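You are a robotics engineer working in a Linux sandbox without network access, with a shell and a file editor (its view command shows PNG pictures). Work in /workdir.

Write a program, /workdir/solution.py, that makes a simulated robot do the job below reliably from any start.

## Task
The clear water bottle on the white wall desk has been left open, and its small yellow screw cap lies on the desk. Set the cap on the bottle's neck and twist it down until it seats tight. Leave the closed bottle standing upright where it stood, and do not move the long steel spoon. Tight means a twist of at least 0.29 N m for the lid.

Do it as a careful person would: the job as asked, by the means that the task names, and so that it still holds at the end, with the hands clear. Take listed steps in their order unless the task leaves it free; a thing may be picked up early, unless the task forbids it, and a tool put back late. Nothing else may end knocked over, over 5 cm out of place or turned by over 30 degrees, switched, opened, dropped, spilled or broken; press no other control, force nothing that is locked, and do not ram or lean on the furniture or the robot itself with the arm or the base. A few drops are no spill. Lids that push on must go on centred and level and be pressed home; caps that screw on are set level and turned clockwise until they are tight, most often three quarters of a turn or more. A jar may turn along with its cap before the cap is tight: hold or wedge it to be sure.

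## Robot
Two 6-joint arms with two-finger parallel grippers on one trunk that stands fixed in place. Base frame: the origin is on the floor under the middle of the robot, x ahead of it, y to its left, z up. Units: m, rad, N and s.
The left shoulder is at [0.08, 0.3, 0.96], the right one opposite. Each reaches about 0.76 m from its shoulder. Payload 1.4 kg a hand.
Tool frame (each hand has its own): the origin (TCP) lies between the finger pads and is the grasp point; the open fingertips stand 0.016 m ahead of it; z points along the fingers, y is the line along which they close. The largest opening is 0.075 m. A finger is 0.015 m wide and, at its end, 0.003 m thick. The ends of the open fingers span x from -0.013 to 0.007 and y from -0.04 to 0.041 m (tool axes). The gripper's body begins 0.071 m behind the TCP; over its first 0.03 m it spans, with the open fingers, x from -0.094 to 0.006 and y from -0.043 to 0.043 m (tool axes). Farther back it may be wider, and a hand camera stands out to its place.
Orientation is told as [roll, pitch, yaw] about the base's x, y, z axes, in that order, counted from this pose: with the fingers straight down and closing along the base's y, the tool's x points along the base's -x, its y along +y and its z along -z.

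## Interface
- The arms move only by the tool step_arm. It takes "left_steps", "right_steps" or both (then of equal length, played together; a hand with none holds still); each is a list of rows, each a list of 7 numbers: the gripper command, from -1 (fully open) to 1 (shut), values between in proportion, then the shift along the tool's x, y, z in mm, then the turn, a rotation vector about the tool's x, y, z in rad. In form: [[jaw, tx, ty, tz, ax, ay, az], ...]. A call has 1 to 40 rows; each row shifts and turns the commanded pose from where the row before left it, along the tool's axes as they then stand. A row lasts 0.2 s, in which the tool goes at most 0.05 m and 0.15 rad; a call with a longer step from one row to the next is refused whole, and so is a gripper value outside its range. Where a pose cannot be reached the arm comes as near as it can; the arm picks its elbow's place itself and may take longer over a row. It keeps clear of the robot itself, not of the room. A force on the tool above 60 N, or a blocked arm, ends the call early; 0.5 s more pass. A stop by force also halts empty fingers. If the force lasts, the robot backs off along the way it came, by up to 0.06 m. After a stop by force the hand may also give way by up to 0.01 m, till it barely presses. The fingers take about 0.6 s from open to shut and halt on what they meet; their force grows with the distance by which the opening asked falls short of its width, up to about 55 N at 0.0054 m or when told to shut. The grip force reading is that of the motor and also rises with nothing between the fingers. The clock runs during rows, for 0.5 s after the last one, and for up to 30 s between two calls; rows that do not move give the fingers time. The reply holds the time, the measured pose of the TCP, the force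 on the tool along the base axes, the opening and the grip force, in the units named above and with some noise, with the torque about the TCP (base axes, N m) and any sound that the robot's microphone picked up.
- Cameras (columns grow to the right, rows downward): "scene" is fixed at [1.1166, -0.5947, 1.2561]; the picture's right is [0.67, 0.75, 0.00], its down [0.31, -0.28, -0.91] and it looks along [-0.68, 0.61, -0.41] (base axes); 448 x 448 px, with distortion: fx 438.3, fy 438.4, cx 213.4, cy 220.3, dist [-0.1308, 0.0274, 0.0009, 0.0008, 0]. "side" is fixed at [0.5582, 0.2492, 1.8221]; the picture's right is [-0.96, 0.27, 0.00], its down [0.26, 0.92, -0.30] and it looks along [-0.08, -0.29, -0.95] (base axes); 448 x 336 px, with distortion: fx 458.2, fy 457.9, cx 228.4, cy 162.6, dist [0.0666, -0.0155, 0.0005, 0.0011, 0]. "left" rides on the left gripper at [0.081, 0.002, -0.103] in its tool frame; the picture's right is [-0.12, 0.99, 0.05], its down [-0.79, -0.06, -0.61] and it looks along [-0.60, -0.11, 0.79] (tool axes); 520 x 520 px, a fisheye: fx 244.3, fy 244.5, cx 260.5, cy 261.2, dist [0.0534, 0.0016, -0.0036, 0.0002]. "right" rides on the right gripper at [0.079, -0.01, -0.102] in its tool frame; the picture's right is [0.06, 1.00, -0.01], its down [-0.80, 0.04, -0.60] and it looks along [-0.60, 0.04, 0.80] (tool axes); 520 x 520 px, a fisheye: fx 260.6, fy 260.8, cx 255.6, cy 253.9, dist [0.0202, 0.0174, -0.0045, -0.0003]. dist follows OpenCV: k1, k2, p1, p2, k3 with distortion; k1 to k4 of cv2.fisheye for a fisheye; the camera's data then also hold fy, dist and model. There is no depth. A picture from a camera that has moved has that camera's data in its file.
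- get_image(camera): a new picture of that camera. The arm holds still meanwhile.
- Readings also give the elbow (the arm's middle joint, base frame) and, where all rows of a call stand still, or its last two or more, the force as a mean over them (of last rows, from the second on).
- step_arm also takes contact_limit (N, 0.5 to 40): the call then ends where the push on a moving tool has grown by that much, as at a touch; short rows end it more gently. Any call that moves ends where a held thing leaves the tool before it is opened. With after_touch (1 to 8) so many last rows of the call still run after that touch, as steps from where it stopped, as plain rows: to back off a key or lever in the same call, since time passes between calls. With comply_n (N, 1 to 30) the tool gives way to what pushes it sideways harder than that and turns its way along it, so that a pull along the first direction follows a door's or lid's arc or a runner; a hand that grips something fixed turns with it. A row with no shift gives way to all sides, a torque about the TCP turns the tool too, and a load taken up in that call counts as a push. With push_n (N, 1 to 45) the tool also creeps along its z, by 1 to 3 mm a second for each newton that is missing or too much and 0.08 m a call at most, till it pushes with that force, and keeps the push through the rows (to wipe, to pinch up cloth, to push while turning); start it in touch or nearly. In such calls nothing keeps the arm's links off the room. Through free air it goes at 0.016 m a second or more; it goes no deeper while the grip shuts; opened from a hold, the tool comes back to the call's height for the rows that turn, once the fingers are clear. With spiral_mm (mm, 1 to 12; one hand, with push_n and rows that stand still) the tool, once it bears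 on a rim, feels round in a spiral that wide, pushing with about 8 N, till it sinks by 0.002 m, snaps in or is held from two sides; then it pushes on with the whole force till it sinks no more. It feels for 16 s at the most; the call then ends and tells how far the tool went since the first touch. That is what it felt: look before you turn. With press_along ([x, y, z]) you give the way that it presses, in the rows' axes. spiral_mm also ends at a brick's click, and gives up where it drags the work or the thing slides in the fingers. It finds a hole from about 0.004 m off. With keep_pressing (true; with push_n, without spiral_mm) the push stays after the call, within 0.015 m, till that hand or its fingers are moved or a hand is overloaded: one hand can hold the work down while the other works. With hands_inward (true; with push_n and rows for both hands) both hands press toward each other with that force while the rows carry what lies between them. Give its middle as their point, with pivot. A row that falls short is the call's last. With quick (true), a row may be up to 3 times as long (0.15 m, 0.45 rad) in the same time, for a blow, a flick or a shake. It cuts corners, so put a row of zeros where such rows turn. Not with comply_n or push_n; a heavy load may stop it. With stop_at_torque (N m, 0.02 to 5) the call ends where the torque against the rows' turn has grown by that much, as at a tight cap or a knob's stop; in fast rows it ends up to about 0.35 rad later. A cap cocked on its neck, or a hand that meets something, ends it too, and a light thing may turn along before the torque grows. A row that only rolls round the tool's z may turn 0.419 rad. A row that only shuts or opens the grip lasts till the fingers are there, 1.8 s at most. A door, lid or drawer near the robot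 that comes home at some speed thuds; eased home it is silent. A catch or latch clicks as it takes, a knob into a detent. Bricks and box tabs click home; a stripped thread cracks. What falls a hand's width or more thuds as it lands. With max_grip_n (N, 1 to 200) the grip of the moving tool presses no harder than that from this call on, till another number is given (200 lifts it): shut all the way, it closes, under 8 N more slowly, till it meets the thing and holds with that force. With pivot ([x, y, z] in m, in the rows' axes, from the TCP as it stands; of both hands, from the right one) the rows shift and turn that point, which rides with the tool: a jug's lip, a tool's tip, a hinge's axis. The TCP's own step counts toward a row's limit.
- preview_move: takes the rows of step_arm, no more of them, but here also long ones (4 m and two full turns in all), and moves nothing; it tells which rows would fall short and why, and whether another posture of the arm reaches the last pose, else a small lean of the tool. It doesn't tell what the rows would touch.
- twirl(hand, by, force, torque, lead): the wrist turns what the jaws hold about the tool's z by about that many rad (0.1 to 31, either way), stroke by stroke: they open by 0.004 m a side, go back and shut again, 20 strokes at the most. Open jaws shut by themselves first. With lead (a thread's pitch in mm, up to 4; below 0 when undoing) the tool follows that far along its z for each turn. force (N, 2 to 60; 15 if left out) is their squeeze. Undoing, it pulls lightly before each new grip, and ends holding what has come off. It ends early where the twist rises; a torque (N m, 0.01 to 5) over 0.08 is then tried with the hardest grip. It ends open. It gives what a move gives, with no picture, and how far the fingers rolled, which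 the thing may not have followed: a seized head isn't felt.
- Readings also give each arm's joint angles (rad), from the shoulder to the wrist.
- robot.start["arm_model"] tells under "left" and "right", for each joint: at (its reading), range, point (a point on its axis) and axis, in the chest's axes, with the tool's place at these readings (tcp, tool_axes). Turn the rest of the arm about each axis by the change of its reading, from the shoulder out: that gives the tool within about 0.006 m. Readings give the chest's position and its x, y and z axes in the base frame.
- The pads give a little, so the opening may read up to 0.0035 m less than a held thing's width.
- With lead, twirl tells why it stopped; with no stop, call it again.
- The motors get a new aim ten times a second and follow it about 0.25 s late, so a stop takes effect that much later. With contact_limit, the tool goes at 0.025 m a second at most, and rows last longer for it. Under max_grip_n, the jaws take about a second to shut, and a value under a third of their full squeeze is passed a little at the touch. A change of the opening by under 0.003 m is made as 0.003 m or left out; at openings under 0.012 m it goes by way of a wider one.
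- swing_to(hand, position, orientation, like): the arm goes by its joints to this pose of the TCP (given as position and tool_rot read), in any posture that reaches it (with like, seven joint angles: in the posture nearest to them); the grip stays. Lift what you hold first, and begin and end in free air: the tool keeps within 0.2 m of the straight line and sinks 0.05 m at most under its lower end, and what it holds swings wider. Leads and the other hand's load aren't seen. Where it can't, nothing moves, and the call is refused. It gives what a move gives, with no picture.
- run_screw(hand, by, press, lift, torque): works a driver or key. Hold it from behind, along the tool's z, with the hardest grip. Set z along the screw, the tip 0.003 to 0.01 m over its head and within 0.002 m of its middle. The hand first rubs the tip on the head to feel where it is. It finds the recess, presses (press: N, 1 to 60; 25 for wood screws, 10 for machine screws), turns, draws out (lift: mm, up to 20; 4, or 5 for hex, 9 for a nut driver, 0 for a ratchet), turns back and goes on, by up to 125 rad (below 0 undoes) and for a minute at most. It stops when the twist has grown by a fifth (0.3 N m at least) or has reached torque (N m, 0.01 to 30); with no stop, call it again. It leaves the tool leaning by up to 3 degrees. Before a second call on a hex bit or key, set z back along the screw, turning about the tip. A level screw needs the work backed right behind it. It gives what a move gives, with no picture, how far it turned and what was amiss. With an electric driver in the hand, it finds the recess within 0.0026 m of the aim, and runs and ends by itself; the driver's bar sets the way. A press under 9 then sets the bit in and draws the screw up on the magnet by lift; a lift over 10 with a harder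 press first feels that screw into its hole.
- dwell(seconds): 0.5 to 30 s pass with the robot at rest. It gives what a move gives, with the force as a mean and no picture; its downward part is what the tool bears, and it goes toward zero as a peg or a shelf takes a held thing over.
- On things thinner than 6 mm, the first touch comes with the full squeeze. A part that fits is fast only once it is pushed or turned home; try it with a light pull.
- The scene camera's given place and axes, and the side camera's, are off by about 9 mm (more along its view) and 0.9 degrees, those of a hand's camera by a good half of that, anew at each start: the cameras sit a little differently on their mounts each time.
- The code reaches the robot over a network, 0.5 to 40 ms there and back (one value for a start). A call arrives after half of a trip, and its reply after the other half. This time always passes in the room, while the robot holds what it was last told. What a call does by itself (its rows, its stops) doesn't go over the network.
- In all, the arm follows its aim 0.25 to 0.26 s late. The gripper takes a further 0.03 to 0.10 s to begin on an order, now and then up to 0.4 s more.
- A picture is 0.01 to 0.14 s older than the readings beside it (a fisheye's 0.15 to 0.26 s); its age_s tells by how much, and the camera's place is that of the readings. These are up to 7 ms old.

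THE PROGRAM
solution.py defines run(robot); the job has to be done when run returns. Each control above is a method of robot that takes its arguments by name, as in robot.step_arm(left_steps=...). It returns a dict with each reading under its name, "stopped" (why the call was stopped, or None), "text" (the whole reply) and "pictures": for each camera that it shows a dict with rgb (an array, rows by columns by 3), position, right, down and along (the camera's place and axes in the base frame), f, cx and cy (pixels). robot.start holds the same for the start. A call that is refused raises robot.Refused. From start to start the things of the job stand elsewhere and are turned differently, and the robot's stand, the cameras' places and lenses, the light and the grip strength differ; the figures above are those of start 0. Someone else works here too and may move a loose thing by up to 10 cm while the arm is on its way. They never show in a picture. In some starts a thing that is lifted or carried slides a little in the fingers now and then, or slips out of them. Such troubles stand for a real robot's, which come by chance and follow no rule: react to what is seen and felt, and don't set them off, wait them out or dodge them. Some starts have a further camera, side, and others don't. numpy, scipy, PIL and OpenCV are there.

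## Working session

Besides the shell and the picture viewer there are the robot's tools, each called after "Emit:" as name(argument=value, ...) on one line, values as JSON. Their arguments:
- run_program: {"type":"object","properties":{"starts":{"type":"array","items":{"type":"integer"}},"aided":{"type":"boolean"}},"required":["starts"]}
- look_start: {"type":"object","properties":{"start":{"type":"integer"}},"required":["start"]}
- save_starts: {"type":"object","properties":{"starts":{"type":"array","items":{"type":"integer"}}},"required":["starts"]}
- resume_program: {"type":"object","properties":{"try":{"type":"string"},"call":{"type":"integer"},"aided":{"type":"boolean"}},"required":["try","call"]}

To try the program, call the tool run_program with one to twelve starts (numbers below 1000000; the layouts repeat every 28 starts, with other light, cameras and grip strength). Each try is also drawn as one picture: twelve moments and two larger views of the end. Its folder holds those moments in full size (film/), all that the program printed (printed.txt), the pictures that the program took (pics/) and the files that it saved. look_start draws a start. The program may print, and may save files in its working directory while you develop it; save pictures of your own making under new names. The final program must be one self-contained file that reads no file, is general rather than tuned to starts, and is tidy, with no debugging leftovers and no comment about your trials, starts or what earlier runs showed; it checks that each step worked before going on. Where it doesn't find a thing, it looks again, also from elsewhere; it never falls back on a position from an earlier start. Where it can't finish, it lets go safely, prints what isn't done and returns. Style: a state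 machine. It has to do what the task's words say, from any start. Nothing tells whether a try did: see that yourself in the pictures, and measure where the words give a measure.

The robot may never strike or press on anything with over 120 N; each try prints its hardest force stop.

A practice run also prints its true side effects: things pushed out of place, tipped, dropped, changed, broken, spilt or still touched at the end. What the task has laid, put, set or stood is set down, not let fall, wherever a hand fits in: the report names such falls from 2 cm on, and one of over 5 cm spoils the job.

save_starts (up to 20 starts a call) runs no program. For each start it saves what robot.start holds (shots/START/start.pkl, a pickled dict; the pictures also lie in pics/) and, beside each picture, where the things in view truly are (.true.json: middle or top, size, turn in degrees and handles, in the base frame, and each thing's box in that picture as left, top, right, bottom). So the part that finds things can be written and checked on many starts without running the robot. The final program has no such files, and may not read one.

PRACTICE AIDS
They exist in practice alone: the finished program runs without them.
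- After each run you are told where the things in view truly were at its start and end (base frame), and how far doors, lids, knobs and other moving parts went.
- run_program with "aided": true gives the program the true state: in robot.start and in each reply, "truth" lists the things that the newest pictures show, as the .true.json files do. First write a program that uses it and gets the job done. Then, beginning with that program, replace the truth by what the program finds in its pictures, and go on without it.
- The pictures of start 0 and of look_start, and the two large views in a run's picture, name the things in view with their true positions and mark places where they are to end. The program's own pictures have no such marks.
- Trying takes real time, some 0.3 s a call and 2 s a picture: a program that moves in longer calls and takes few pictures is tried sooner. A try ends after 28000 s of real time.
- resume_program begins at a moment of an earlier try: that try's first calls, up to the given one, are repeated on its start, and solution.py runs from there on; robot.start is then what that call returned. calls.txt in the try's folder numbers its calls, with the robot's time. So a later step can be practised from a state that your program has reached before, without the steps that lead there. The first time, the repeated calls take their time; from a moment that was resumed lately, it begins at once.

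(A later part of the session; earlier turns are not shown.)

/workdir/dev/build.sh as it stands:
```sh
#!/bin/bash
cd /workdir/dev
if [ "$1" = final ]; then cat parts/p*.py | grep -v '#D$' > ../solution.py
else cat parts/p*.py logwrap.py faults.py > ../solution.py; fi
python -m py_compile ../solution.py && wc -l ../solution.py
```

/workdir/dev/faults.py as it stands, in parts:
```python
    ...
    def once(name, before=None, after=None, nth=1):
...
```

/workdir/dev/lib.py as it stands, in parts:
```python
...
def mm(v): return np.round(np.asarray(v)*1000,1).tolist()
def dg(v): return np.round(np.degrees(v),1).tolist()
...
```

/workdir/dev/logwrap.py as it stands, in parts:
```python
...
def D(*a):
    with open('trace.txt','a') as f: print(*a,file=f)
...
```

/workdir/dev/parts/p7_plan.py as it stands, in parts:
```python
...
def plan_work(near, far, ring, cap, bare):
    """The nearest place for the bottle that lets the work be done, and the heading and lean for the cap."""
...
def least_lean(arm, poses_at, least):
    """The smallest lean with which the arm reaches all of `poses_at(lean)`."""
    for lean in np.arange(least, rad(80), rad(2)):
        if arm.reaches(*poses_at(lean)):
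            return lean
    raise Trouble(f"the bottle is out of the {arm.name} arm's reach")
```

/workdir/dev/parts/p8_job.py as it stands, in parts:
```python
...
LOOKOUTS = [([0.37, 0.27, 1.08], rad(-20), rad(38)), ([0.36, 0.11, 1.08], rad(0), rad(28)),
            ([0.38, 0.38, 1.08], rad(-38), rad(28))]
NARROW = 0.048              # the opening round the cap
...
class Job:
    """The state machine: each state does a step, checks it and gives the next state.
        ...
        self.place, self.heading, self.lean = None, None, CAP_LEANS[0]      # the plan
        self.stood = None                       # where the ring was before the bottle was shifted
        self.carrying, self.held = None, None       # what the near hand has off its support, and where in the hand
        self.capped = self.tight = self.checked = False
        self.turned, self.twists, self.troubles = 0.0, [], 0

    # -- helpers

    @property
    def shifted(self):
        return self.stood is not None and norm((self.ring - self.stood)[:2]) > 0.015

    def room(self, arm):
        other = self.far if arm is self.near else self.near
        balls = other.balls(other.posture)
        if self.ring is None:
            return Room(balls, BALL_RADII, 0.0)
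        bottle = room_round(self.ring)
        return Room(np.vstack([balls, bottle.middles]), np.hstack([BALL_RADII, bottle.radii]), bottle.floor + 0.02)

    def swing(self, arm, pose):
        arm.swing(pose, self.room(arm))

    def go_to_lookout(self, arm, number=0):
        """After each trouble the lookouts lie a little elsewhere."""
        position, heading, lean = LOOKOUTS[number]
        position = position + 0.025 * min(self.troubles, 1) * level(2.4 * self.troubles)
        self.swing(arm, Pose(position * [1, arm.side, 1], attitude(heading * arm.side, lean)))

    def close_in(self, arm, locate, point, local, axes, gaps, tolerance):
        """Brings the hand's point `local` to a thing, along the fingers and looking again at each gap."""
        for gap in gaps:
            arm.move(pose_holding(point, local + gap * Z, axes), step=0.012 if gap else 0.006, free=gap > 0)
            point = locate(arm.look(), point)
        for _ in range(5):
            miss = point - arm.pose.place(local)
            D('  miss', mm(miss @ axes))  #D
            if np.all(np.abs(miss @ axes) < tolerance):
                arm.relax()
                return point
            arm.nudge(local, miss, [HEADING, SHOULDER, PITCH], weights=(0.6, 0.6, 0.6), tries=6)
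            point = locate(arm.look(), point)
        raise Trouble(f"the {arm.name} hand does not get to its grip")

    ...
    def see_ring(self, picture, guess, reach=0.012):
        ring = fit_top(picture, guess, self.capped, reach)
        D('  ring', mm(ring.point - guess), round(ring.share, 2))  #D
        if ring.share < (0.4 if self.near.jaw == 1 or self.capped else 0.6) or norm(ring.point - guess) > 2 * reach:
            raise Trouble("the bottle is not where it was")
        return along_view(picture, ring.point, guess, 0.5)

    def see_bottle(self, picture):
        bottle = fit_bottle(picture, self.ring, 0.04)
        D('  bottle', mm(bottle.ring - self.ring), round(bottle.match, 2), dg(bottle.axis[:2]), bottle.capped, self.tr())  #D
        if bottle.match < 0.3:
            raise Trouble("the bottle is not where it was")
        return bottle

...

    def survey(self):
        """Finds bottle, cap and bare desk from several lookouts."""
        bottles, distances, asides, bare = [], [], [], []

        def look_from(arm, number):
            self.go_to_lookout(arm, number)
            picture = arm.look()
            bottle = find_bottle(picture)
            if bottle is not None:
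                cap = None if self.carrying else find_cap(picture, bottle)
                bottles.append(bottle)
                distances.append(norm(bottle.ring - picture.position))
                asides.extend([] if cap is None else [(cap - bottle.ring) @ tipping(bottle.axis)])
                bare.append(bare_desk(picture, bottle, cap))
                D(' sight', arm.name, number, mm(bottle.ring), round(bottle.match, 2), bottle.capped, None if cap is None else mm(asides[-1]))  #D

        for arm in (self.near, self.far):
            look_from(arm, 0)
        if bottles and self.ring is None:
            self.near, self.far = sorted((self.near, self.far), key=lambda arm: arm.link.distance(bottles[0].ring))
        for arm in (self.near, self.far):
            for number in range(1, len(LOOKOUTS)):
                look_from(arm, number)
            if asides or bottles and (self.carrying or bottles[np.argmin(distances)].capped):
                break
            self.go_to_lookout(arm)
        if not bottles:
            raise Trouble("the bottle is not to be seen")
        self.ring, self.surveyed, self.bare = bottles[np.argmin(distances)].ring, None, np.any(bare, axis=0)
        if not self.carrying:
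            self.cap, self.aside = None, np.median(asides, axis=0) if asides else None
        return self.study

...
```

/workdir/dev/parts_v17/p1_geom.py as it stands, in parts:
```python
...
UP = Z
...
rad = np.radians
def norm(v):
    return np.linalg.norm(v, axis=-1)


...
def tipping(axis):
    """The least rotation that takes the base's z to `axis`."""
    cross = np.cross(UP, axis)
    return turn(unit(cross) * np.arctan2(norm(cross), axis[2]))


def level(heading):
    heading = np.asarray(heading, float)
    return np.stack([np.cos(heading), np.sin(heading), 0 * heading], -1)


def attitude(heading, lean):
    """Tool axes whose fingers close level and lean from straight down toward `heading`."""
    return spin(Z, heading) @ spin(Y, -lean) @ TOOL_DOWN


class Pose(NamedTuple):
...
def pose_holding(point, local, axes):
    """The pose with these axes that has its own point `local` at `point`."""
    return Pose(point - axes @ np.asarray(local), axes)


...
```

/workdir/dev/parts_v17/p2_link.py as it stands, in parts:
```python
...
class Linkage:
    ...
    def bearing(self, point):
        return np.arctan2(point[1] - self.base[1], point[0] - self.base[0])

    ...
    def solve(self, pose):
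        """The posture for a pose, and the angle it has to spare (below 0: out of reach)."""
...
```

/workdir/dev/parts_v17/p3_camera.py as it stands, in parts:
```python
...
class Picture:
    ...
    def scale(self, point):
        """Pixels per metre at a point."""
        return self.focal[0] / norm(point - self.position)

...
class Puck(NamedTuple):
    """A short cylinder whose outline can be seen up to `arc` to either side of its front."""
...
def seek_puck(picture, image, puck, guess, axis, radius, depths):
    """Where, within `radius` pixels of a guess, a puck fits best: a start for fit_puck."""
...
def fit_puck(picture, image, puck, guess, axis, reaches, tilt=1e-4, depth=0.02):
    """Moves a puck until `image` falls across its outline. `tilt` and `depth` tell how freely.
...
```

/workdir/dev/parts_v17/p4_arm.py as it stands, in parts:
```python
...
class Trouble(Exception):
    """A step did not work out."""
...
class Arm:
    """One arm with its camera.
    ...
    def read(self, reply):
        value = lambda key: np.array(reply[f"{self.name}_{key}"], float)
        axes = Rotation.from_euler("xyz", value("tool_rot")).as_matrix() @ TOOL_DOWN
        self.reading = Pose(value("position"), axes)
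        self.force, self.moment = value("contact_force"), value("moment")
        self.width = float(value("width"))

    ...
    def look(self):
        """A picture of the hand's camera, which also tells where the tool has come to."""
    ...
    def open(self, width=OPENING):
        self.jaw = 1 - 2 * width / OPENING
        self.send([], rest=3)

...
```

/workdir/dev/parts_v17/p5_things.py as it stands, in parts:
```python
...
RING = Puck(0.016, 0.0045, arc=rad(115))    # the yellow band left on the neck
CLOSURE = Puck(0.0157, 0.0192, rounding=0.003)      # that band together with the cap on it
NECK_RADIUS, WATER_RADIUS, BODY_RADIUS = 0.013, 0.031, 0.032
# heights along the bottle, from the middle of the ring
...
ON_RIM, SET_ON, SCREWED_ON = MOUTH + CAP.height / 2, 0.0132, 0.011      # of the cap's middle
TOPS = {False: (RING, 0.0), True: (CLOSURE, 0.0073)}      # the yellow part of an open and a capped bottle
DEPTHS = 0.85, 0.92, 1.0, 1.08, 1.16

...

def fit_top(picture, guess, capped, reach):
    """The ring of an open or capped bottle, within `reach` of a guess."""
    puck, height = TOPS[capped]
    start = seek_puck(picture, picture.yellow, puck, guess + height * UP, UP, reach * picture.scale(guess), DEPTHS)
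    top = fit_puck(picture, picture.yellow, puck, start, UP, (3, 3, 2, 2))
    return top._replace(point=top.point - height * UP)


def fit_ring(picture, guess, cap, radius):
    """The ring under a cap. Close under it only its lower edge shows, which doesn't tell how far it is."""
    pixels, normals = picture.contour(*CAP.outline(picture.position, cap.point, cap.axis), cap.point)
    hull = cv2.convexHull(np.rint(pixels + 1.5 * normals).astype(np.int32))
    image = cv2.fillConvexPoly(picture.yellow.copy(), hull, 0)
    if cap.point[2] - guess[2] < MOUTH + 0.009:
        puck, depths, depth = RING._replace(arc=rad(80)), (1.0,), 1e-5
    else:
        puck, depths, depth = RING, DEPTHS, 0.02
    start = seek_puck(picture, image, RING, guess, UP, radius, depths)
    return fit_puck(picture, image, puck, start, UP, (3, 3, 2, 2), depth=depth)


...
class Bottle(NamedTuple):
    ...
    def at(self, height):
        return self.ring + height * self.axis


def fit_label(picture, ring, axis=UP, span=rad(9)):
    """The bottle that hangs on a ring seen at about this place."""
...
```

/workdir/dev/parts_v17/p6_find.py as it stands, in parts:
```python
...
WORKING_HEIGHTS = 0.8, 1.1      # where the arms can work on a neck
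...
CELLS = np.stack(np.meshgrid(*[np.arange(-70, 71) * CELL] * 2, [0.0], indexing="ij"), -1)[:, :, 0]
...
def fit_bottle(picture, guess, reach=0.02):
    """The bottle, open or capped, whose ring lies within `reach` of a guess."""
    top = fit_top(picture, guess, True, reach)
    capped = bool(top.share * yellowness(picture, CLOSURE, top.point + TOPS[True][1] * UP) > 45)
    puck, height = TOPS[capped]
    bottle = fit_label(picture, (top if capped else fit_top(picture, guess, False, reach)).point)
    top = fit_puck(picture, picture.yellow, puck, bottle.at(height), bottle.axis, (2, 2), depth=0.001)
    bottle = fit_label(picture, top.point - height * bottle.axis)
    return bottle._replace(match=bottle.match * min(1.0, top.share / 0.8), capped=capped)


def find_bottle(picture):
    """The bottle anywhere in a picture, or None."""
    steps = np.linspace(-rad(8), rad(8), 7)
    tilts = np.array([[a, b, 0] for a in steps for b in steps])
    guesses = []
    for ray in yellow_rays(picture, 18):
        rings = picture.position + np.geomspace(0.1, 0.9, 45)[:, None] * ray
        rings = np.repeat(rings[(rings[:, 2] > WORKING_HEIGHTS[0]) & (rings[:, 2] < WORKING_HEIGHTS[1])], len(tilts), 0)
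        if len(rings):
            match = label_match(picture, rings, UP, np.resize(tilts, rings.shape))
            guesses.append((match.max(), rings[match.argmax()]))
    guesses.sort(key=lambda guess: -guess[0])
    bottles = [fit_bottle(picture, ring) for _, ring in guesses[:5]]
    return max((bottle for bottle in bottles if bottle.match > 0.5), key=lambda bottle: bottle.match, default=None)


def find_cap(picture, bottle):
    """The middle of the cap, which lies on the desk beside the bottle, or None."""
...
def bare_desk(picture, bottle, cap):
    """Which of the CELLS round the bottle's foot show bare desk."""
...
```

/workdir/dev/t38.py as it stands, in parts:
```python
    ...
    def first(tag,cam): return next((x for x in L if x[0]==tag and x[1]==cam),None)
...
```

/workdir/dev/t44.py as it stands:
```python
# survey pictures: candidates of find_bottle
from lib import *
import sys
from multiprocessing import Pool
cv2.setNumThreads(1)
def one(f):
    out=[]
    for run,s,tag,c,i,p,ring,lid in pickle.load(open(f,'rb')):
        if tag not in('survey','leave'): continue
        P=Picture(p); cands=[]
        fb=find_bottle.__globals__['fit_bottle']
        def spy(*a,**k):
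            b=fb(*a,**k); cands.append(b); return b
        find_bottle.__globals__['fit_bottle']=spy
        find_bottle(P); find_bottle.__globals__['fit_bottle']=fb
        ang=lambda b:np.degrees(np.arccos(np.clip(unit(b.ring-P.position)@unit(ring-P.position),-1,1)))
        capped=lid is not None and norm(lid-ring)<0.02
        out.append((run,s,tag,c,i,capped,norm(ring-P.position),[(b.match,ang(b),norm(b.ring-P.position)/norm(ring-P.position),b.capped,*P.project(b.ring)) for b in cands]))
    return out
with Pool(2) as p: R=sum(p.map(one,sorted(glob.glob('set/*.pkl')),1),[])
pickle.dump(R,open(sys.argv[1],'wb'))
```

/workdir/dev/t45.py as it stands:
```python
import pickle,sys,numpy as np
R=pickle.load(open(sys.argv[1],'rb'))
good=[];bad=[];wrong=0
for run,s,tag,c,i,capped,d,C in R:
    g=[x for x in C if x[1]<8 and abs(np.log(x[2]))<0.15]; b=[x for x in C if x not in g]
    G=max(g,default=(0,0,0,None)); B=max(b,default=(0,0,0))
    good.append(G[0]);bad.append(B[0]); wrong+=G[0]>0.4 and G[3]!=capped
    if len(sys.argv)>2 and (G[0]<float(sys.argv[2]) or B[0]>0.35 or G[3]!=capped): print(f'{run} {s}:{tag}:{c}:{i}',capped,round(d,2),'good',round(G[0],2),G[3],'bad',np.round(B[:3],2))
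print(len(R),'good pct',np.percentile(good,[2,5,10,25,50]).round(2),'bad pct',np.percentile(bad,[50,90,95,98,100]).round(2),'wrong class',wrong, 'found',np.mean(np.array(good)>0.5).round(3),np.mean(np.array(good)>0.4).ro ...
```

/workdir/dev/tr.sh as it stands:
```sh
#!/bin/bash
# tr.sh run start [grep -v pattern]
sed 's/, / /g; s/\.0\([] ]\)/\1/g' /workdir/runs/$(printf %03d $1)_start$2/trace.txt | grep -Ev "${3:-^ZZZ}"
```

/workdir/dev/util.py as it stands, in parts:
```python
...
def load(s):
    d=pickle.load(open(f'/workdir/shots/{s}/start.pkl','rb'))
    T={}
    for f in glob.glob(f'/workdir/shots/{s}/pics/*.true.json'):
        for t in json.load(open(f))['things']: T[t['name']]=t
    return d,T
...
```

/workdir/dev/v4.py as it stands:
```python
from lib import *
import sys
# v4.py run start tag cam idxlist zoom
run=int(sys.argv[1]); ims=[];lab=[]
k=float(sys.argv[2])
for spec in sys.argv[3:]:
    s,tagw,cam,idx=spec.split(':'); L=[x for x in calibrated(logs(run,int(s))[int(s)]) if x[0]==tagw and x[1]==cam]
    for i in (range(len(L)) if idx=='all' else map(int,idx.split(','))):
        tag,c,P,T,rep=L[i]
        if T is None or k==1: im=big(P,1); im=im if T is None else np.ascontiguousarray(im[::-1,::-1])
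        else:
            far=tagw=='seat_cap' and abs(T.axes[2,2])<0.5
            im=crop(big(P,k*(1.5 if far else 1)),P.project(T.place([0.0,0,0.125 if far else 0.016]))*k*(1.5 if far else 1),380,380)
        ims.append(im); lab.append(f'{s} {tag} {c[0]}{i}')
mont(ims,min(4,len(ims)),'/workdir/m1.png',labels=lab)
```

```bash
cd /workdir/dev && python - <<'E'
def sub(p,a,b):
    s=open(p).read(); assert s.count(a)==1,(p,a,s.count(a)); open(p,'w').write(s.replace(a,b))
p='parts/p5_things.py'
sub(p,'''CLOSURE = Puck(0.0157, 0.0192, rounding=0.003)      # that band together with the cap on it
''','''LOOSE = Puck(0.0157, 0.0217, rounding=0.003)        # that band together with the cap, which is only set on
CLOSED = Puck(0.0157, 0.0192, rounding=0.003)       # the same with the cap screwed down
''')
sub(p,'''TOPS = {False: (RING, 0.0), True: (CLOSURE, 0.0073)}      # the yellow part of an open and a capped bottle
''','')
s=open(p).read(); old=s[s.index('def fit_top'):s.index('def fit_ring')]
sub(p,old,'''def over_ring(top):
    return (top.height - RING.height) / 2


def fit_top(picture, guess, top, reach):
    """The ring within `reach` of a guess, where the bottle's top is RING, LOOSE or CLOSED."""
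    rise = over_ring(top) * UP
    start = seek_puck(picture, picture.yellow, top, guess + rise, UP, reach * picture.scale(guess), DEPTHS)
    fit = fit_puck(picture, picture.yellow, top, start, UP, (3, 3, 2, 2))
    return fit._replace(point=fit.point - rise)


''')
p='parts/p6_find.py'
s=open(p).read(); old=s[s.index('    top = fit_top(picture, guess, True'):s.index('def find_bottle')]
sub(p,old,'''    fits = {top: fit_top(picture, guess, top, reach) for top in (RING, LOOSE, CLOSED)}
    top = LOOSE if fits[LOOSE].share > fits[CLOSED].share + 0.05 else CLOSED
    if fits[top].share < max(0.66, 0.8 * fits[RING].share):
        top = RING
    bottle = fit_label(picture, fits[top].point)
    fit = fit_puck(picture, picture.yellow, top, bottle.at(over_ring(top)), bottle.axis, (2, 2), depth=0.001)
    bottle = fit_label(picture, fit.point - over_ring(top) * bottle.axis)
    return bottle._replace(match=bottle.match * min(1.0, fit.share / 0.8), capped=top != RING)


def at_working_height(points):
    return (points[..., 2] > WORKING_HEIGHTS[0]) & (points[..., 2] < WORKING_HEIGHTS[1])


''')
sub(p,"rings[(rings[:, 2] > WORKING_HEIGHTS[0]) & (rings[:, 2] < WORKING_HEIGHTS[1])]","rings[at_working_height(rings)]")
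sub(p,'''    return max((bottle for bottle in bottles if bottle.match > 0.5), key=lambda bottle: bottle.match, default=None)
''','''    bottles = [bottle for bottle in bottles
               if bottle.match > 0.45 and at_working_height(bottle.ring) and norm(bottle.ring - picture.position) < 0.8]
    return max(bottles, key=lambda bottle: bottle.match, default=None)
''')
p='parts/p8_job.py'
sub(p,"ring = fit_top(picture, guess, self.capped, reach)","ring = fit_top(picture, guess, CLOSED if self.tight else LOOSE if self.capped else RING, reach)")
E
cat > t47.py <<'E'
from lib import *
class FakeRobot:
    def __init__(s,start): s.start=start
d,T=load(0); A=Arm(FakeRobot(d),'left')
for n,(pos,h,l) in enumerate(LOOKOUTS):
    for dz,dl in ((0,0),(-0.01,0),(0,3)):
      print(n,dz,dl,[round(A.solve(Pose(pos+dz*UP+0.025*min(t,1)*level(2.4*t),attitude(h,l+rad(dl))))[1],2) for t in range(12)])
E
python t47.py; sed -i 's/b.capped,\*P.project(b.ring))/b.capped,b.ring[2])/' t44.py; export OMP_NUM_THREADS=1 OPENBLAS_NUM_THREADS=1; time python t44.py /tmp/r1.pkl; python t45.py /tmp/r1.pkl; python - <<'E'
import pickle,numpy as np
R=pickle.load(open('/tmp/r1.pkl','rb'))
B=[(round(x[0],2),run,s,tag,c,i,round(x[1],1),round(x[2],2),round(x[2]*d,2),round(x[4],2)) for run,s,tag,c,i,capped,d,C in R for x in C if not(x[1]<8 and abs(np.log(x[2]))<0.15) and x[2]*d<0.8 and 0.8<x[4]<1.1]
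for b in sorted(B)[::-1][:10]: print(*b)
E
```

```text
0 0 0 [np.float64(0.52), np.float64(0.49), np.float64(0.54), np.float64(0.52), np.float64(0.5), np.float64(0.54), np.float64(0.49), np.float64(0.53), np.float64(0.53), np.float64(0.49), np.float64(0.54), np.float64(0.51)]
0 -0.01 0 [np.float64(0.56), np.float64(0.53), np.float64(0.58), np.float64(0.56), np.float64(0.54), np.float64(0.58), np.float64(0.53), np.float64(0.56), np.float64(0.57), np.float64(0.53), np.float64(0.58), np.float64(0.55)]
0 0 3 [np.float64(0.58), np.float64(0.55), np.float64(0.6), np.float64(0.58), np.float64(0.56), np.float64(0.61), np.float64(0.56), np.float64(0.59), np.float64(0.6), np.float64(0.55), np.float64(0.61), np.float64(0.57)]
1 0 0 [np.float64(0.23), np.float64(0.24), np.float64(0.19), np.float64(0.25), np.float64(0.22), np.float64(0.2), np.float64(0.25), np.float64(0.2), np.float64(0.23), np.float64(0.23), np.float64(0.19), np.float64(0.25)]
1 -0.01 0 [np.float64(0.27), np.float64(0.28), np.float64(0.24), np.float64(0.29), np.float64(0.26), np.float64(0.25), np.float64(0.29), np.float64(0.24), np.float64(0.28), np.float64(0.27), np.float64(0.24), np.float64(0.3)]
1 0 3 [np.float64(0.29), np.float64(0.3), np.float64(0.26), np.float64(0.31), np.float64(0.27), np.float64(0.27), np.float64(0.31), np.float64(0.26), np.float64(0.3), np.float64(0.29), np.float64(0.26), np.float64(0.32)]
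2 0 0 [np.float64(0.09), np.float64(0.06), np.float64(0.13), np.float64(0.05), np.float64(0.09), np.float64(0.1), np.float64(0.04), np.float64(0.12), np.float64(0.06), np.float64(0.07), np.float64(0.12), np.float64(0.04)]
2 -0.01 0 [np.float64(0.13), np.float64(0.1), np.float64(0.17), np.float64(0.1), np.float64(0.13), np.float64(0.15), np.float64(0.09), np.float64(0.16), np.float64(0.11), np.float64(0.11), np.float64(0.17), np.float64(0.09)]
2 0 3 [np.float64(0.12), np.float64(0.09), np.float64(0.17), np.float64(0.09), np.float64(0.12), np.float64(0.15), np.float64(0.08), np.float64(0.16), np.float64(0.11), np.float64(0.1), np.float64(0.16), np.float64(0.08)]
395 good pct [0.   0.24 0.4  0.55 0.64] bad pct [0.23 0.36 0.39 0.42 0.5 ] wrong class 0 found 0.795 0.896
0.47 20 157 survey left 8 23.5 2.4 0.7 0.95
0.45 17 75 leave left 0 5.6 1.68 0.73 0.88
0.44 16 67 survey left 2 30.9 2.41 0.77 1.0
0.39 21 187 survey left 20 12.9 1.16 0.46 1.0
0.39 17 78 leave left 0 26.4 2.42 0.8 0.89
0.38 18 112 survey right 0 74.4 1.2 0.73 0.89
0.37 21 189 survey left 7 37.2 3.07 0.79 0.93
0.37 18 95 survey left 0 33.1 2.8 0.79 0.94
0.37 20 157 survey left 5 22.5 2.43 0.72 0.95
0.36 16 66 leave left 0 37.5 1.3 0.6 0.96
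real	5m1.457s
user	8m50.108s
sys	0m26.045s
```

```bash
cd /workdir/dev && cat > sub.py <<'E'
def sub(p,a,b):
    p='/workdir/dev/parts/'+p; s=open(p).read(); assert s.count(a)==1,(p,a,s.count(a)); open(p,'w').write(s.replace(a,b))
def between(p,a,b):
    s=open('/workdir/dev/parts/'+p).read(); i=s.index(a); return s[i:s.index(b,i)]
E
python - <<'E'
from sub import *
sub('p6_find.py','bottle.match > 0.45 and','bottle.match > 0.48 and')
p='p8_job.py'
sub(p,"([0.38, 0.38, 1.08], rad(-38), rad(28))]","([0.38, 0.38, 1.07], rad(-38), rad(30))]")
sub(p,"Pose(position * [1, arm.side, 1], attitude(heading * arm.side, lean))","Pose(position * [1, arm.side, 1], arm.skew @ attitude(heading * arm.side, lean))")
sub(p,between(p,'    def survey(self):','        picture = arm.look()\n        bottle = self.see_bottle(picture)'),'''    def survey(self):
        """Finds bottle, cap and bare desk from several lookouts."""
        sightings = []
        for arm in (self.near, self.far):
            self.look_out(arm, 0, sightings)
        for arm in (self.near, self.far):
            for number in range(1, len(LOOKOUTS)):
                self.look_out(arm, number, sightings)
            asides = [sighting.aside for sighting in sightings if sighting.aside is not None]
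            if asides or sightings and (self.carrying or sightings[0].bottle.capped):
                break
            self.go_to_lookout(arm)
        if not sightings:
            raise Trouble("the bottle is not to be seen")
        self.ring, self.surveyed = sightings[0].bottle.ring, None
        self.bare = np.any([sighting.bare for sighting in sightings], axis=0)
        if not self.carrying:
            self.cap, self.aside = None, np.median(asides, axis=0) if asides else None
        return self.study

    def study(self):
        """Looks at the bottle from close by, which also tells the upright and whether the cap is on."""
        arm, heading = self.near, self.near.link.bearing(self.ring) + rad(12) * self.elsewhere[1]
        view = lambda lean: [pose_holding(self.ring, 0.135 * Z, attitude(heading, lean))]
        self.swing(arm, view(least_lean(arm, view, rad(32)))[0])
''')
sub(p,between(p,'    def go_to_lookout','    def close_in'),'''    def go_to_lookout(self, arm, number=0):
        position, heading, lean = LOOKOUTS[number]
        position = (position + 0.025 * self.elsewhere) * [1, arm.side, 1]
        self.swing(arm, Pose(position, arm.skew @ attitude(heading * arm.side, lean)))

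    def look_out(self, arm, number, sightings):
        """Adds what a lookout shows to the sightings, nearest first. Until the work begins it shares out the hands."""
        self.go_to_lookout(arm, number)
        sighting = sight(arm.look())
        if sighting is not None:
            D(' sight', arm.name, number, mm(sighting.bottle.ring), round(sighting.bottle.match, 2), sighting.bottle.capped, None if sighting.aside is None else mm(sighting.aside))  #D
            sightings.append(sighting)
            sightings.sort(key=lambda sighting: sighting.distance)
            ring = sightings[0].bottle.ring
            if self.stood is None and not self.carrying and ring[1] * self.near.side < 0:
                self.near, self.far = self.far, self.near

''')
sub(p,'''    def room(self, arm):''','''    @property
    def elsewhere(self):
        """After each trouble the hands look from a little elsewhere: in this direction."""
        return min(self.troubles, 1) * level(2.4 * self.troubles)

    def room(self, arm):''')
s=open('parts/p6_find.py').read()
s+='''

class Sighting(NamedTuple):
    bottle: Bottle
    distance: float
    aside: np.ndarray       # where the cap lies from the ring, or None
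    bare: np.ndarray


def sight(picture):
    """What a picture shows of the bottle and round it, or None."""
    bottle = find_bottle(picture)
    if bottle is None:
        return None
    cap = find_cap(picture, bottle)
    aside = None if cap is None else (cap - bottle.ring) @ tipping(bottle.axis)
    return Sighting(bottle, norm(bottle.ring - picture.position), aside, bare_desk(picture, bottle, cap))
'''
open('parts/p6_find.py','w').write(s)
E
cat > t48.py <<'E'
from lib import *
class FakeRobot:
    def __init__(s,start): s.start=start
for s in range(28):
    d,T=load(s); r=FakeRobot(d)
    B=np.array(T['water bottle']['centre'])+UP*0.092
    if abs(B[1])>0.08: continue
    L,R=Arm(r,'left'),Arm(r,'right')
    C=np.array(T['lid']['centre'])
    for N,F in ((L,R),(R,L)):
        try:
            W,h,l=plan_work(N,F,B,C,np.ones(CELLS.shape[:2],bool)); print(s,mm(B[:2]),mm(C[:2]),N.name,'move',mm((W-B)[:2]),'swerve',dg(h-N.link.bearing(C)),'lean',dg(l))
        except Trouble as t: print(s,mm(B[:2]),N.name,t)
E
python t48.py
```

```text
6 [519.0, 48.0] [609.0, 79.0] left move [-30.0, -40.0] swerve -48.0 lean 48.0
6 [519.0, 48.0] [609.0, 79.0] right move [-110.0, -10.0] swerve 24.0 lean 48.0
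19 [509.0, 21.0] [589.0, -3.0] left move [-80.0, -30.0] swerve -48.0 lean 48.0
19 [509.0, 21.0] [589.0, -3.0] right move [-10.0, 50.0] swerve 48.0 lean 48.0
21 [404.0, 36.0] [562.0, 0.0] left move [0.0, 0.0] swerve -36.0 lean 34.0
21 [404.0, 36.0] [562.0, 0.0] right move [-10.0, -30.0] swerve 12.0 lean 26.0
```

```bash
cd /workdir && for s in 168 170; do dev/tr.sh 21 $s | grep -E 'gauge|twist ' | cut -c1-220 | head -12; done; dev/tr.sh 21 179 | grep -E 'gauge' | cut -c1-120 | sed -n '1,14p'
```

```text
  gauge [1.4 0.8 31.1] T: b[511 193 843] t0 y108 | lid[2 1 31.5] t1 y-66.0
  gauge [2.9 -2.4 29.9] T: b[511 193 843] t0 y108 | lid[3 -2 29.5] t8 y-66.0
  gauge [-0 0.1 25.1] T: b[511 193 843] t0 y108 | lid[0 0 25.5] t8 y-66.0
  gauge [-0 -0 15.2] T: b[511 194 843] t0 y109 | lid[1 0 15.5] t7 y-66.0
  twist 10 9 12 21 -4 14 11 16 9 14 | 25 [-0.1 0.1 -3] 0.0302 T: b[511 194 843] t0 y110 | lid[1 0 15.5] t7 y-91.0
  twist 8 10 7 12 10 16 11 13 9 10 6 18 12 9 12 8 10 14 12 10 11 6 | 79.7 [0.2 1 -4.8] 0.0304 T: b[511 193 843] t0 y110 | lid[0 0 13.5] t0 y-145.0
  twist 12 7 15 7 10 14 10 10 16 11 14 13 12 14 14 10 8 17 7 21 14 14 | 133.9 [1.6 2.3 -4.7] 0.0306 T: b[512 193 843] t0 y110 | lid[0 0 13.5] t0 y160.0
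  twist 4 12 5 10 8 16 16 14 5 11 11 7 13 14 3 10 12 9 5 10 14 15 | 187.5 [1.8 2.9 -4.5] 0.0306 T: b[512 193 843] t0 y110 | lid[0 0 12.5] t0 y107.0
  twist 6 5 5 14 12 13 12 12 20 17 15 11 13 12 6 6 11 5 13 16 19 14 | 241.8 [1.4 2.9 -5.2] 0.0306 T: b[512 193 843] t0 y110 | lid[0 0 12.5] t1 y52.0
  twist 6 8 5 3 13 15 9 12 11 18 11 17 11 10 17 15 18 19 18 20 26 58 | 295.6 [1.9 2.2 -4.7] 0.0306 T: b[512 193 844] t1 y109 | lid[1 -1 10.5] t1 y-1.0
  twist 49 69 | 297.5 [0.5 0.5 -0.3] 0.0306 T: b[512 193 843] t0 y109 | lid[1 0 11.5] t0 y-2.0
  gauge [1.7 2.8 39.7] T: b[525 261 841] t0 y-39 | lid[1 3 40.5] t4 y-63.0
  gauge [2.3 1.5 38.6] T: b[525 261 841] t0 y-39 | lid[2 2 39.5] t16 y-65.0
  gauge [-0.1 0.4 24.1] T: b[525 261 841] t0 y-39 | lid[0 1 24.5] t15 y-64.0
  gauge [-0.3 0.9 23.8] T: b[528 261 842] t2 y-39 | lid[3 0 24.5] t16 y-65.0
  gauge [0.3 0.5 23.9] T: b[529 260 842] t2 y-39 | lid[2 1 24.5] t16 y-65.0
  gauge [0.3 0.7 23.5] T: b[530 260 842] t3 y-39 | lid[4 0 24.5] t16 y-65.0
  gauge [-0.8 -0 12.3] T: b[534 259 843] t5 y-39 | lid[7 0 13.5] t15 y-65.0
  twist 7 9 12 15 12 7 7 8 17 6 | 24.7 [-0 -0.5 -1.9] 0.0303 T: b[535 259 843] t5 y-39 | lid[7 0 13.5] t15 y-89.0
  twist 6 10 7 14 10 14 6 11 12 12 12 14 18 10 10 8 11 11 9 15 7 17 | 80.9 [-3.5 -1.5 -4.8] 0.0303 T: b[534 259 842] t4 y-38 | lid[6 -5 13.5] t4 y-143.0
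  twist 3 10 11 13 10 13 10 9 11 12 12 9 12 14 13 12 12 12 13 12 12 15 | 137.4 [-5.6 -1.6 -5.1] 0.0307 T: b[533 259 842] t3 y-37 | lid[2 -6 12.5] t4 y163.0
  twist 10 9 8 16 13 7 14 5 14 11 12 12 14 9 10 17 14 12 16 12 12 9 | 193.8 [-3.9 0.8 -4.1] 0.0307 T: b[532 260 842] t3 y-37 | lid[1 -6 12.5] t3 y110.0
  twist 9 11 15 10 11 9 15 13 9 12 16 15 11 13 12 12 18 12 15 12 10 14 | 249.9 [-4 0.7 -4.5] 0.0307 T: b[532 260 842] t3 y-36 | lid[-1 -5 11.5] t3 y55.0
  gauge [0.2 5.7 39] T: b[462 267 838] t0 y13 | lid[3 4 37.5] t4 y-60.0
  gauge [10.7 -1.8 31.5] T: b[462 267 838] t0 y13 | lid[6 0 34.5] t22 y-62.0
  gauge [-5.6 0.7 28] T: b[462 267 838] t0 y13 | lid[-5 1 29.5] t20 y-60.0
  gauge [-0.5 2.6 26.4] T: b[462 267 838] t0 y13 | lid[1 2 27.5] t21 y-61.0
  gauge [-1.1 2.7 24.9] T: b[462 267 838] t0 y13 | lid[1 2 26.5] t21 y-61.0
  gauge [-0.6 -0.2 25] T: b[462 267 838] t0 y13 | lid[2 -2 25.5] t21 y-61.0
  gauge [5 -1.7 24.8] T: b[464 267 839] t1 y13 | lid[9 -4 24.5] t22 y-62.0
  gauge [2.2 -0.8 23.9] T: b[462 268 839] t0 y13 | lid[6 -5 23.5] t21 y-62.0
  gauge [13 -7.5 21] T: b[461 267 839] t0 y13 | lid[5 -4 23.5] t21 y-62.0
  gauge [-4.4 -5.1 25.4] T: b[462 267 838] t0 y13 | lid[-6 -2 27.5] t20 y-61.0
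  gauge [-2.5 2.4 26.2] T: b[462 267 838] t0 y13 | lid[-2 3 27.5] t20 y-61.0
  gauge [-1.1 3.7 24.8] T: b[462 267 838] t0 y13 | lid[1 3 26.5] t20 y-61.0
  gauge [-1.1 1 25.8] T: b[462 267 838] t0 y13 | lid[2 -1 26.5] t21 y-61.0
  gauge [-0.5 1.9 25.6] T: b[462 267 838] t0 y13 | lid[4 -1 25.5] t21 y-61.0
```

```bash
cd /workdir/dev && python - <<'E'
import re
s=open('faults.py').read()
s=re.sub(r"FAULTS = \{.*\}","FAULTS = {135: 'H', -26: 'R', -4: 'R', -40: 'H', 70: 'M'}",s)
s+='''    if 'R' in faults:
        lo = Job.look_out
        def fr(self, *a):
            lo(self, *a)
            if self.near.name == 'left': self.near, self.far = self.far, self.near
        Job.look_out = fr
    if 'M' in faults: once('regrip', after=boom, nth=3)
'''
open('faults.py','w').write(s)
E
./build.sh
```

```text
1529 ../solution.py
```

Emit:
run_program(starts=[187,217,174,192,169], aided=true)

```text
start 187: the program ran to its end; ended at 510 s after 362 calls; force stops 0; side effects: none; picture: runs/022_start187/film.png
truly, at the start (base frame, m): water bottle middle [0.509, 0.021, 0.844], turned 135.0 degrees; long spoon middle [0.711, -0.161, 0.739], turned 28.0 degrees; lid middle [0.589, -0.003, 0.744], turned -52.0 degrees; earthenware pot middle [0.817, -0.3, 0.775], turned -64.0 degrees
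truly, at the end (base frame, m): water bottle middle [0.509, 0.018, 0.844], turned 135.0 degrees; long spoon middle [0.711, -0.161, 0.739], turned 28.0 degrees; lid middle [0.509, 0.018, 0.947], turned 26.0 degrees
truly, parts that move: cardboard box left flap turns from -90 (shut) to 60 (open) degrees: 29.6 at the start, 29.6 to 29.6 on the way, 29.6 at the end; hamper lid turns from 0 (shut) to 60 (open) degrees: -0 at the start, -0 to -0 on the way, -0 at the end
faults: H
Trouble: injected
Done: the bottle is closed tight where it stood.

start 217: the program ran to its end; ended at 390 s after 298 calls; force stops 0; side effects: none; picture: runs/022_start217/film.png
truly, at the start (base frame, m): water bottle middle [0.404, 0.036, 0.847], turned -26.0 degrees; long spoon middle [0.69, -0.154, 0.742], turned 30.0 degrees; lid middle [0.562, 0.0, 0.747], turned -50.0 degrees
truly, at the end (base frame, m): water bottle middle [0.399, 0.032, 0.847], turned -25.0 degrees; long spoon middle [0.69, -0.154, 0.742], turned 30.0 degrees; lid middle [0.399, 0.032, 0.95], turned 30.0 degrees
truly, parts that move: cardboard box left flap turns from -90 (shut) to 60 (open) degrees: 17.8 at the start, 17.8 to 17.8 on the way, 17.8 at the end; hamper lid turns from 0 (shut) to 60 (open) degrees: -0 at the start, -0 to -0 on the way, -0 at the end
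faults: R
Done: the bottle is closed tight where it stood.

start 174: the program ran to its end; ended at 507 s after 192 calls; force stops 0; side effects: none; picture: runs/022_start174/film.png
truly, at the start (base frame, m): water bottle middle [0.519, 0.048, 0.842], turned -4.0 degrees; long spoon middle [0.747, -0.066, 0.738], turned 34.0 degrees; lid middle [0.609, 0.079, 0.742], turned -46.0 degrees
truly, at the end (base frame, m): water bottle middle [0.508, 0.045, 0.842], turned -3.0 degrees; long spoon middle [0.747, -0.066, 0.738], turned 34.0 degrees; lid middle [0.609, 0.079, 0.742], turned -46.0 degrees
faults: R
Trouble: there is no place where both hands can work on the bottle
Trouble: there is no place where both hands can work on the bottle
Trouble: there is no place where both hands can work on the bottle
Trouble: there is no place where both hands can work on the bottle
Trouble: there is no place where both hands can work on the bottle
Trouble: there is no place where both hands can work on the bottle
Trouble: there is no place where both hands can work on the bottle
Not done: the cap is not on the bottle; the cap is not tight

start 192: the program ran to its end; ended at 353 s after 248 calls; force stops 0; side effects: none; picture: runs/022_start192/film.png
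truly, at the start (base frame, m): water bottle middle [0.488, -0.135, 0.848], turned -40.0 degrees; long spoon middle [0.487, -0.551, 0.743], turned -9.0 degrees; lid middle [0.483, -0.351, 0.748], turned -89.0 degrees; earthenware pot middle [0.51, -0.69, 0.779], turned -117.0 degrees; clear tub middle [0.715, -0.571, 0.759], turned -76.0 degrees
truly, at the end (base frame, m): water bottle middle [0.489, -0.135, 0.848], turned -40.0 degrees; long spoon middle [0.487, -0.551, 0.743], turned -9.0 degrees; lid middle [0.489, -0.135, 0.951], turned 51.0 degrees
truly, parts that move: cardboard box left flap turns from -90 (shut) to 60 (open) degrees: 10.1 at the start, 10.1 to 10.1 on the way, 10.1 at the end; hamper lid turns from 0 (shut) to 60 (open) degrees: -0 at the start, -0 to -0 on the way, -0 at the end
faults: H
Trouble: injected
Done: the bottle is closed tight where it stood.

start 169: the program ran to its end; ended at 669 s after 411 calls; force stops 0; side effects: none; picture: runs/022_start169/film.png
truly, at the start (base frame, m): water bottle middle [0.715, 0.107, 0.839], turned 70.0 degrees; long spoon middle [0.762, -0.136, 0.734], turned 28.0 degrees; lid middle [0.64, 0.021, 0.739], turned -52.0 degrees
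truly, at the end (base frame, m): water bottle middle [0.716, 0.109, 0.839], turned 70.0 degrees; long spoon middle [0.762, -0.136, 0.734], turned 28.0 degrees; lid middle [0.716, 0.109, 0.942], turned 2.0 degrees
truly, parts that move: cardboard box left flap turns from -90 (shut) to 60 (open) degrees: 11.4 at the start, 11.4 to 11.4 on the way, 11.4 at the end; hamper lid turns from 0 (shut) to 60 (open) degrees: -0 at the start, -0 to -0 on the way, -0 at the end
faults: M
Trouble: the left arm was stopped: stopped in row 10 (left hand): the held thing left the tool; the commanded pose is now the measured one
Trouble: the left arm was stopped: stopped in row 4 (left hand): the held thing left the tool; the commanded pose is now the measured one
Trouble: injected
Done: the bottle is closed tight where it stood.
```

```bash
cd /workdir; dev/tr.sh 22 174 'nudge|shares|in hand|  ring|miss' | cut -c1-150 | sed -n '1,50p'; python dev/sm.py 22 | cut -c1-250; dev/tr.sh 22 169 | grep -B6 -A3 'left the tool' | cut -c1-200
```

```text
rise
survey
 sight left 0 [540.1 37.5 942.8] 0.62 False [95 28.2 -192]
 sight right 0 [529 53.3 942.9] 0.65 False [90 28.2 -192.9]
 sight right 1 [530.7 59 946.2] 0.74 False None
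study
  bottle [-5.4 -0.1 0.1] 0.7 [-1.7 -2.2] False T: b[519 48 842] t0 y-4 | lid[90 31 -192.5] t0 y-46.0
plan
TROUBLE there is no place where both hands can work on the bottle T: b[519 48 842] t0 y-4 | lid[90 31 -192.5] t0 y-46.0
recover
survey
 sight right 0 [527.7 47 922] 0.65 False [90 25.1 -191.9]
 sight left 0 [542 40.6 941.7] 0.6 False [95.6 28.9 -192.1]
 sight right 1 [524.3 51.8 936.6] 0.74 False None
study
  bottle [-4.1 1 7.6] 0.75 [-0.7 0.2] False T: b[519 48 842] t0 y-4 | lid[90 31 -192.5] t0 y-46.0
plan
 plan [518.8 53.1 943.8] [611.6 80.1 751.8] 24 [-60 80 0] 48.0
shift_bottle
carry [-60 80 0] 36.0
  width 0.0254
  short 6.2 3.4 [-2.2 -1.3 9.7] [-0.4 1 0.2] T: b[513 46 852] t1 y-4 | lid[96 33 -202.5] t0 y-46.0
  short 3.1 4 [-1.2 -1 12.8] [-0.3 0.7 0.2] T: b[514 46 855] t1 y-4 | lid[95 33 -205.5] t0 y-46.0
  lifted T: b[514 46 855] t1 y-4 | lid[95 33 -205.5] t0 y-46.0
  short -0.9 4 [-2.3 -1 16.9] [0.1 0.3 0.2] T: b[454 120 857] t1 y-3 | lid[155 -41 -207.5] t0 y-46.0
  lifted T: b[454 120 857] t1 y-3 | lid[155 -41 -207.5] t0 y-46.0
  down [-0.2 0.3 1] [3.3 3.3 1.9] T: b[456 122 842] t0 y-3 | lid[153 -43 -192.5] t0 y-46.0
study
  bottle [-2.8 -6 1.3] 0.77 [0.9 -1] False T: b[456 122 842] t0 y-3 | lid[153 -43 -192.5] t0 y-46.0
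plan
TROUBLE there is no place where both hands can work on the bottle T: b[456 122 842] t0 y-3 | lid[153 -43 -192.5] t0 y-46.0
recover
survey
 sight right 0 [462.2 114.5 923.3] 0.68 False [151.4 -49.8 -191.6]
 sight left 0 [469.7 116.2 945.2] 0.77 False [156.7 -41.6 -192.1]
 sight right 1 [459 123.2 935.9] 0.78 False [151.3 -46 -191.7]
 sight right 2 [458.8 111.1 904.2] 0.58 False [150.8 -55.3 -191.4]
study
  bottle [-12.2 11.7 -0.6] 0.75 [0.2 0.1] False T: b[456 122 842] t0 y-3 | lid[153 -43 -192.5] t0 y-46.0
plan
TROUBLE there is no place where both hands can work on the bottle T: b[456 122 842] t0 y-3 | lid[153 -43 -192.5] t0 y-46.0
recover
survey
 sight right 0 [462.5 115 917.1] 0.71 False [152.3 -50 -191.4]
 sight left 0 [471.6 119 940.4] 0.72 False [157 -42 -191.5]
 sight right 1 [460.5 121.8 933] 0.81 False [150.1 -47.4 -191.8]
 sight right 2 [460.6 121.2 894] 0.5 False [151.7 -50.9 -192.5]
study
  bottle [-15.2 7.8 5.1] 0.78 [-0.1 -0.1] False T: b[456 122 842] t0 y-3 | lid[153 -43 -192.5] t0 y-46.0
plan
022_start169 gauges 4 rel 270.0 hand 268.1 last [17, 60, 50, 62, 71] tilt 2.0 min share 0.74 bottle 0.5 cap/ring 0.52 body 0.65 shift_bottle:slip shift_bottle:slip regrip:injected T: b[570.0, 166.0, 839.0] t0 y63.
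022_start174 gauges 0 rel None hand None last [] tilt 1.0 min share 0 bottle 0.67 cap/ring 0.63 body 0 plan:there is no place where both hands can wor plan:there is no place where both hands can wor plan:there is no place where both hands can wor pla
022_start187 gauges 13 rel 269.0 hand 273.4 last [24, 25, 23, 54, 65] tilt 2.0 min share 0.68 bottle 0.34 cap/ring 0.75 body 0.5 hold_bottle:injected T: b[495.0, 151.0, 844.0] t0 y134
022_start192 gauges 4 rel 270.0 hand 278.7 last [22, 30, 32, 55, 70] tilt 1.0 min share 0.71 bottle 0.65 cap/ring 0.82 body 0.6 hold_bottle:injected T: b[488.0, -134.0, 848.0] t1 y-4
022_start217 gauges 6 rel 270.0 hand 268.4 last [12, 5, 33, 52, 67] tilt 2.0 min share 0.7 bottle 0.64 cap/ring 0.64 body 0.68
  ring [4.4 -2.3 1.8] 0.63
  short 8.7 3.4 [-2.1 0.8 7.1] [0.3 1 0.1] T: b[707 110 842] t2 y70 | lid[-67 -89 -195.5] t0 y-52.0
  short 8.4 3.9 [-2.1 0.8 7.4] [0.2 1.1 -0.2] T: b[707 110 842] t2 y70 | lid[-67 -89 -195.5] t0 y-52.0
  short 5.3 4.5 [-0.6 0.6 10.6] [0 0.5 -0.2] T: b[710 109 845] t1 y70 | lid[-70 -88 -198.5] t0 y-52.0
  ring [2.1 -1.1 0.4] 0.63
  lifted T: b[712 108 848] t0 y70 | lid[-72 -87 -201.5] t0 y-52.0
TROUBLE the left arm was stopped: stopped in row 10 (left hand): the held thing left the tool; the commanded pose is now the measured one T: b[671 130 839] t0 y68 | lid[-31 -109 -192.5] t0 y-52.0
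recover
survey
 sight left 0 [689.1 122.7 933.3] 0.55 False [-28.1 -111.5 -192.9]
--
  ring [7.2 -3.2 -0.3] 0.77
  short 13.4 3.4 [-1.5 -0 2.3] [0.3 1.3 -0.2] T: b[665 132 839] t0 y68 | lid[-25 -111 -192.5] t0 y-52.0
  short 7.4 4.5 [-2.6 -0.4 8.3] [0.3 1.3 -0.3] T: b[663 132 845] t0 y68 | lid[-23 -111 -198.5] t0 y-52.0
  short 1.1 5 [-0 -1.2 14.9] [0 0.1 -0.3] T: b[668 130 851] t1 y68 | lid[-28 -109 -204.5] t0 y-52.0
  ring [6 -1.4 -0.7] 0.78
  lifted T: b[668 130 851] t1 y68 | lid[-28 -109 -204.5] t0 y-52.0
TROUBLE the left arm was stopped: stopped in row 4 (left hand): the held thing left the tool; the commanded pose is now the measured one T: b[675 126 839] t0 y69 | lid[-35 -105 -192.5] t0 y-52.0
recover
survey
 sight left 0 [692.4 118.5 928.9] 0.55 False [-34.4 -105.2 -191.1]
```

```bash
cd /workdir/dev && ./tr.sh 22 169 | sed -n '/^shift_bottle/,/^\(recover\|study\)/p' | cut -c1-140 | grep -v lifted; python v4.py 22 3 169:shift_bottle:left:3,4,5,9,10,11,15,16
```

```text
shift_bottle
carry [-140 80 0] 60.0
  ring [3.5 2.8 2.6] 0.95
  ring [-4 2.1 -0.8] 1.0
  ring [-2.1 0.8 0] 0.73
  ring [-1.3 0.8 0.2] 0.74
  miss [0.8 0.1 -0]
  width 0.026
  ring [4.4 -2.3 1.8] 0.63
  short 8.7 3.4 [-2.1 0.8 7.1] [0.3 1 0.1] T: b[707 110 842] t2 y70 | lid[-67 -89 -195.5] t0 y-52.0
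  short 8.4 3.9 [-2.1 0.8 7.4] [0.2 1.1 -0.2] T: b[707 110 842] t2 y70 | lid[-67 -89 -195.5] t0 y-52.0
  short 5.3 4.5 [-0.6 0.6 10.6] [0 0.5 -0.2] T: b[710 109 845] t1 y70 | lid[-70 -88 -198.5] t0 y-52.0
  ring [2.1 -1.1 0.4] 0.63
TROUBLE the left arm was stopped: stopped in row 10 (left hand): the held thing left the tool; the commanded pose is now the measured one T:
recover
shift_bottle
carry [-90 50 0] 48.0
  ring [1.5 2.1 1.6] 0.99
  ring [0.9 0.4 -0.7] 1.0
  ring [1.1 0.1 0.1] 0.86
  ring [1.3 -1.2 -0.1] 0.86
  miss [-0.1 -0.8 1.8]
  width 0.0262
  ring [7.2 -3.2 -0.3] 0.77
  short 13.4 3.4 [-1.5 -0 2.3] [0.3 1.3 -0.2] T: b[665 132 839] t0 y68 | lid[-25 -111 -192.5] t0 y-52.0
  short 7.4 4.5 [-2.6 -0.4 8.3] [0.3 1.3 -0.3] T: b[663 132 845] t0 y68 | lid[-23 -111 -198.5] t0 y-52.0
  short 1.1 5 [-0 -1.2 14.9] [0 0.1 -0.3] T: b[668 130 851] t1 y68 | lid[-28 -109 -204.5] t0 y-52.0
  ring [6 -1.4 -0.7] 0.78
TROUBLE the left arm was stopped: stopped in row 4 (left hand): the held thing left the tool; the commanded pose is now the measured one T: 
recover
shift_bottle
carry [-100 50 0] 50.0
  ring [1.7 0.2 2.1] 0.96
  ring [1.9 2.5 -1.4] 0.88
  ring [2.3 0.9 0.2] 0.82
  ring [0.5 -0.1 0] 0.92
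  miss [-0.5 1.4 0.6]
  width 0.0256
  ring [-1.1 -2.4 0.4] 0.89
  short 6.3 3.4 [-2.6 -1 9.6] [-0.1 0.8 -0.2] T: b[669 126 846] t2 y68 | lid[-29 -105 -199.5] t0 y-52.0
  short 1.4 3.9 [0.5 -0.6 14.5] [-0.2 0.6 -0.1] T: b[672 127 851] t2 y68 | lid[-32 -106 -204.5] t0 y-52.0
  ring [-1 1 0.6] 0.7
  short 3.6 3.9 [-1.1 -0.2 12.4] [-0.1 0.7 -0.1] T: b[567 171 848] t2 y64 | lid[73 -150 -201.5] t0 y-52.0
  ring [0.3 -0.1 -0.7] 0.75
  down [1.1 -1 0.1] [-1.5  1.5  1.8] T: b[570 171 839] t2 y63 | lid[70 -150 -192.5] t0 y-52.0
study
```

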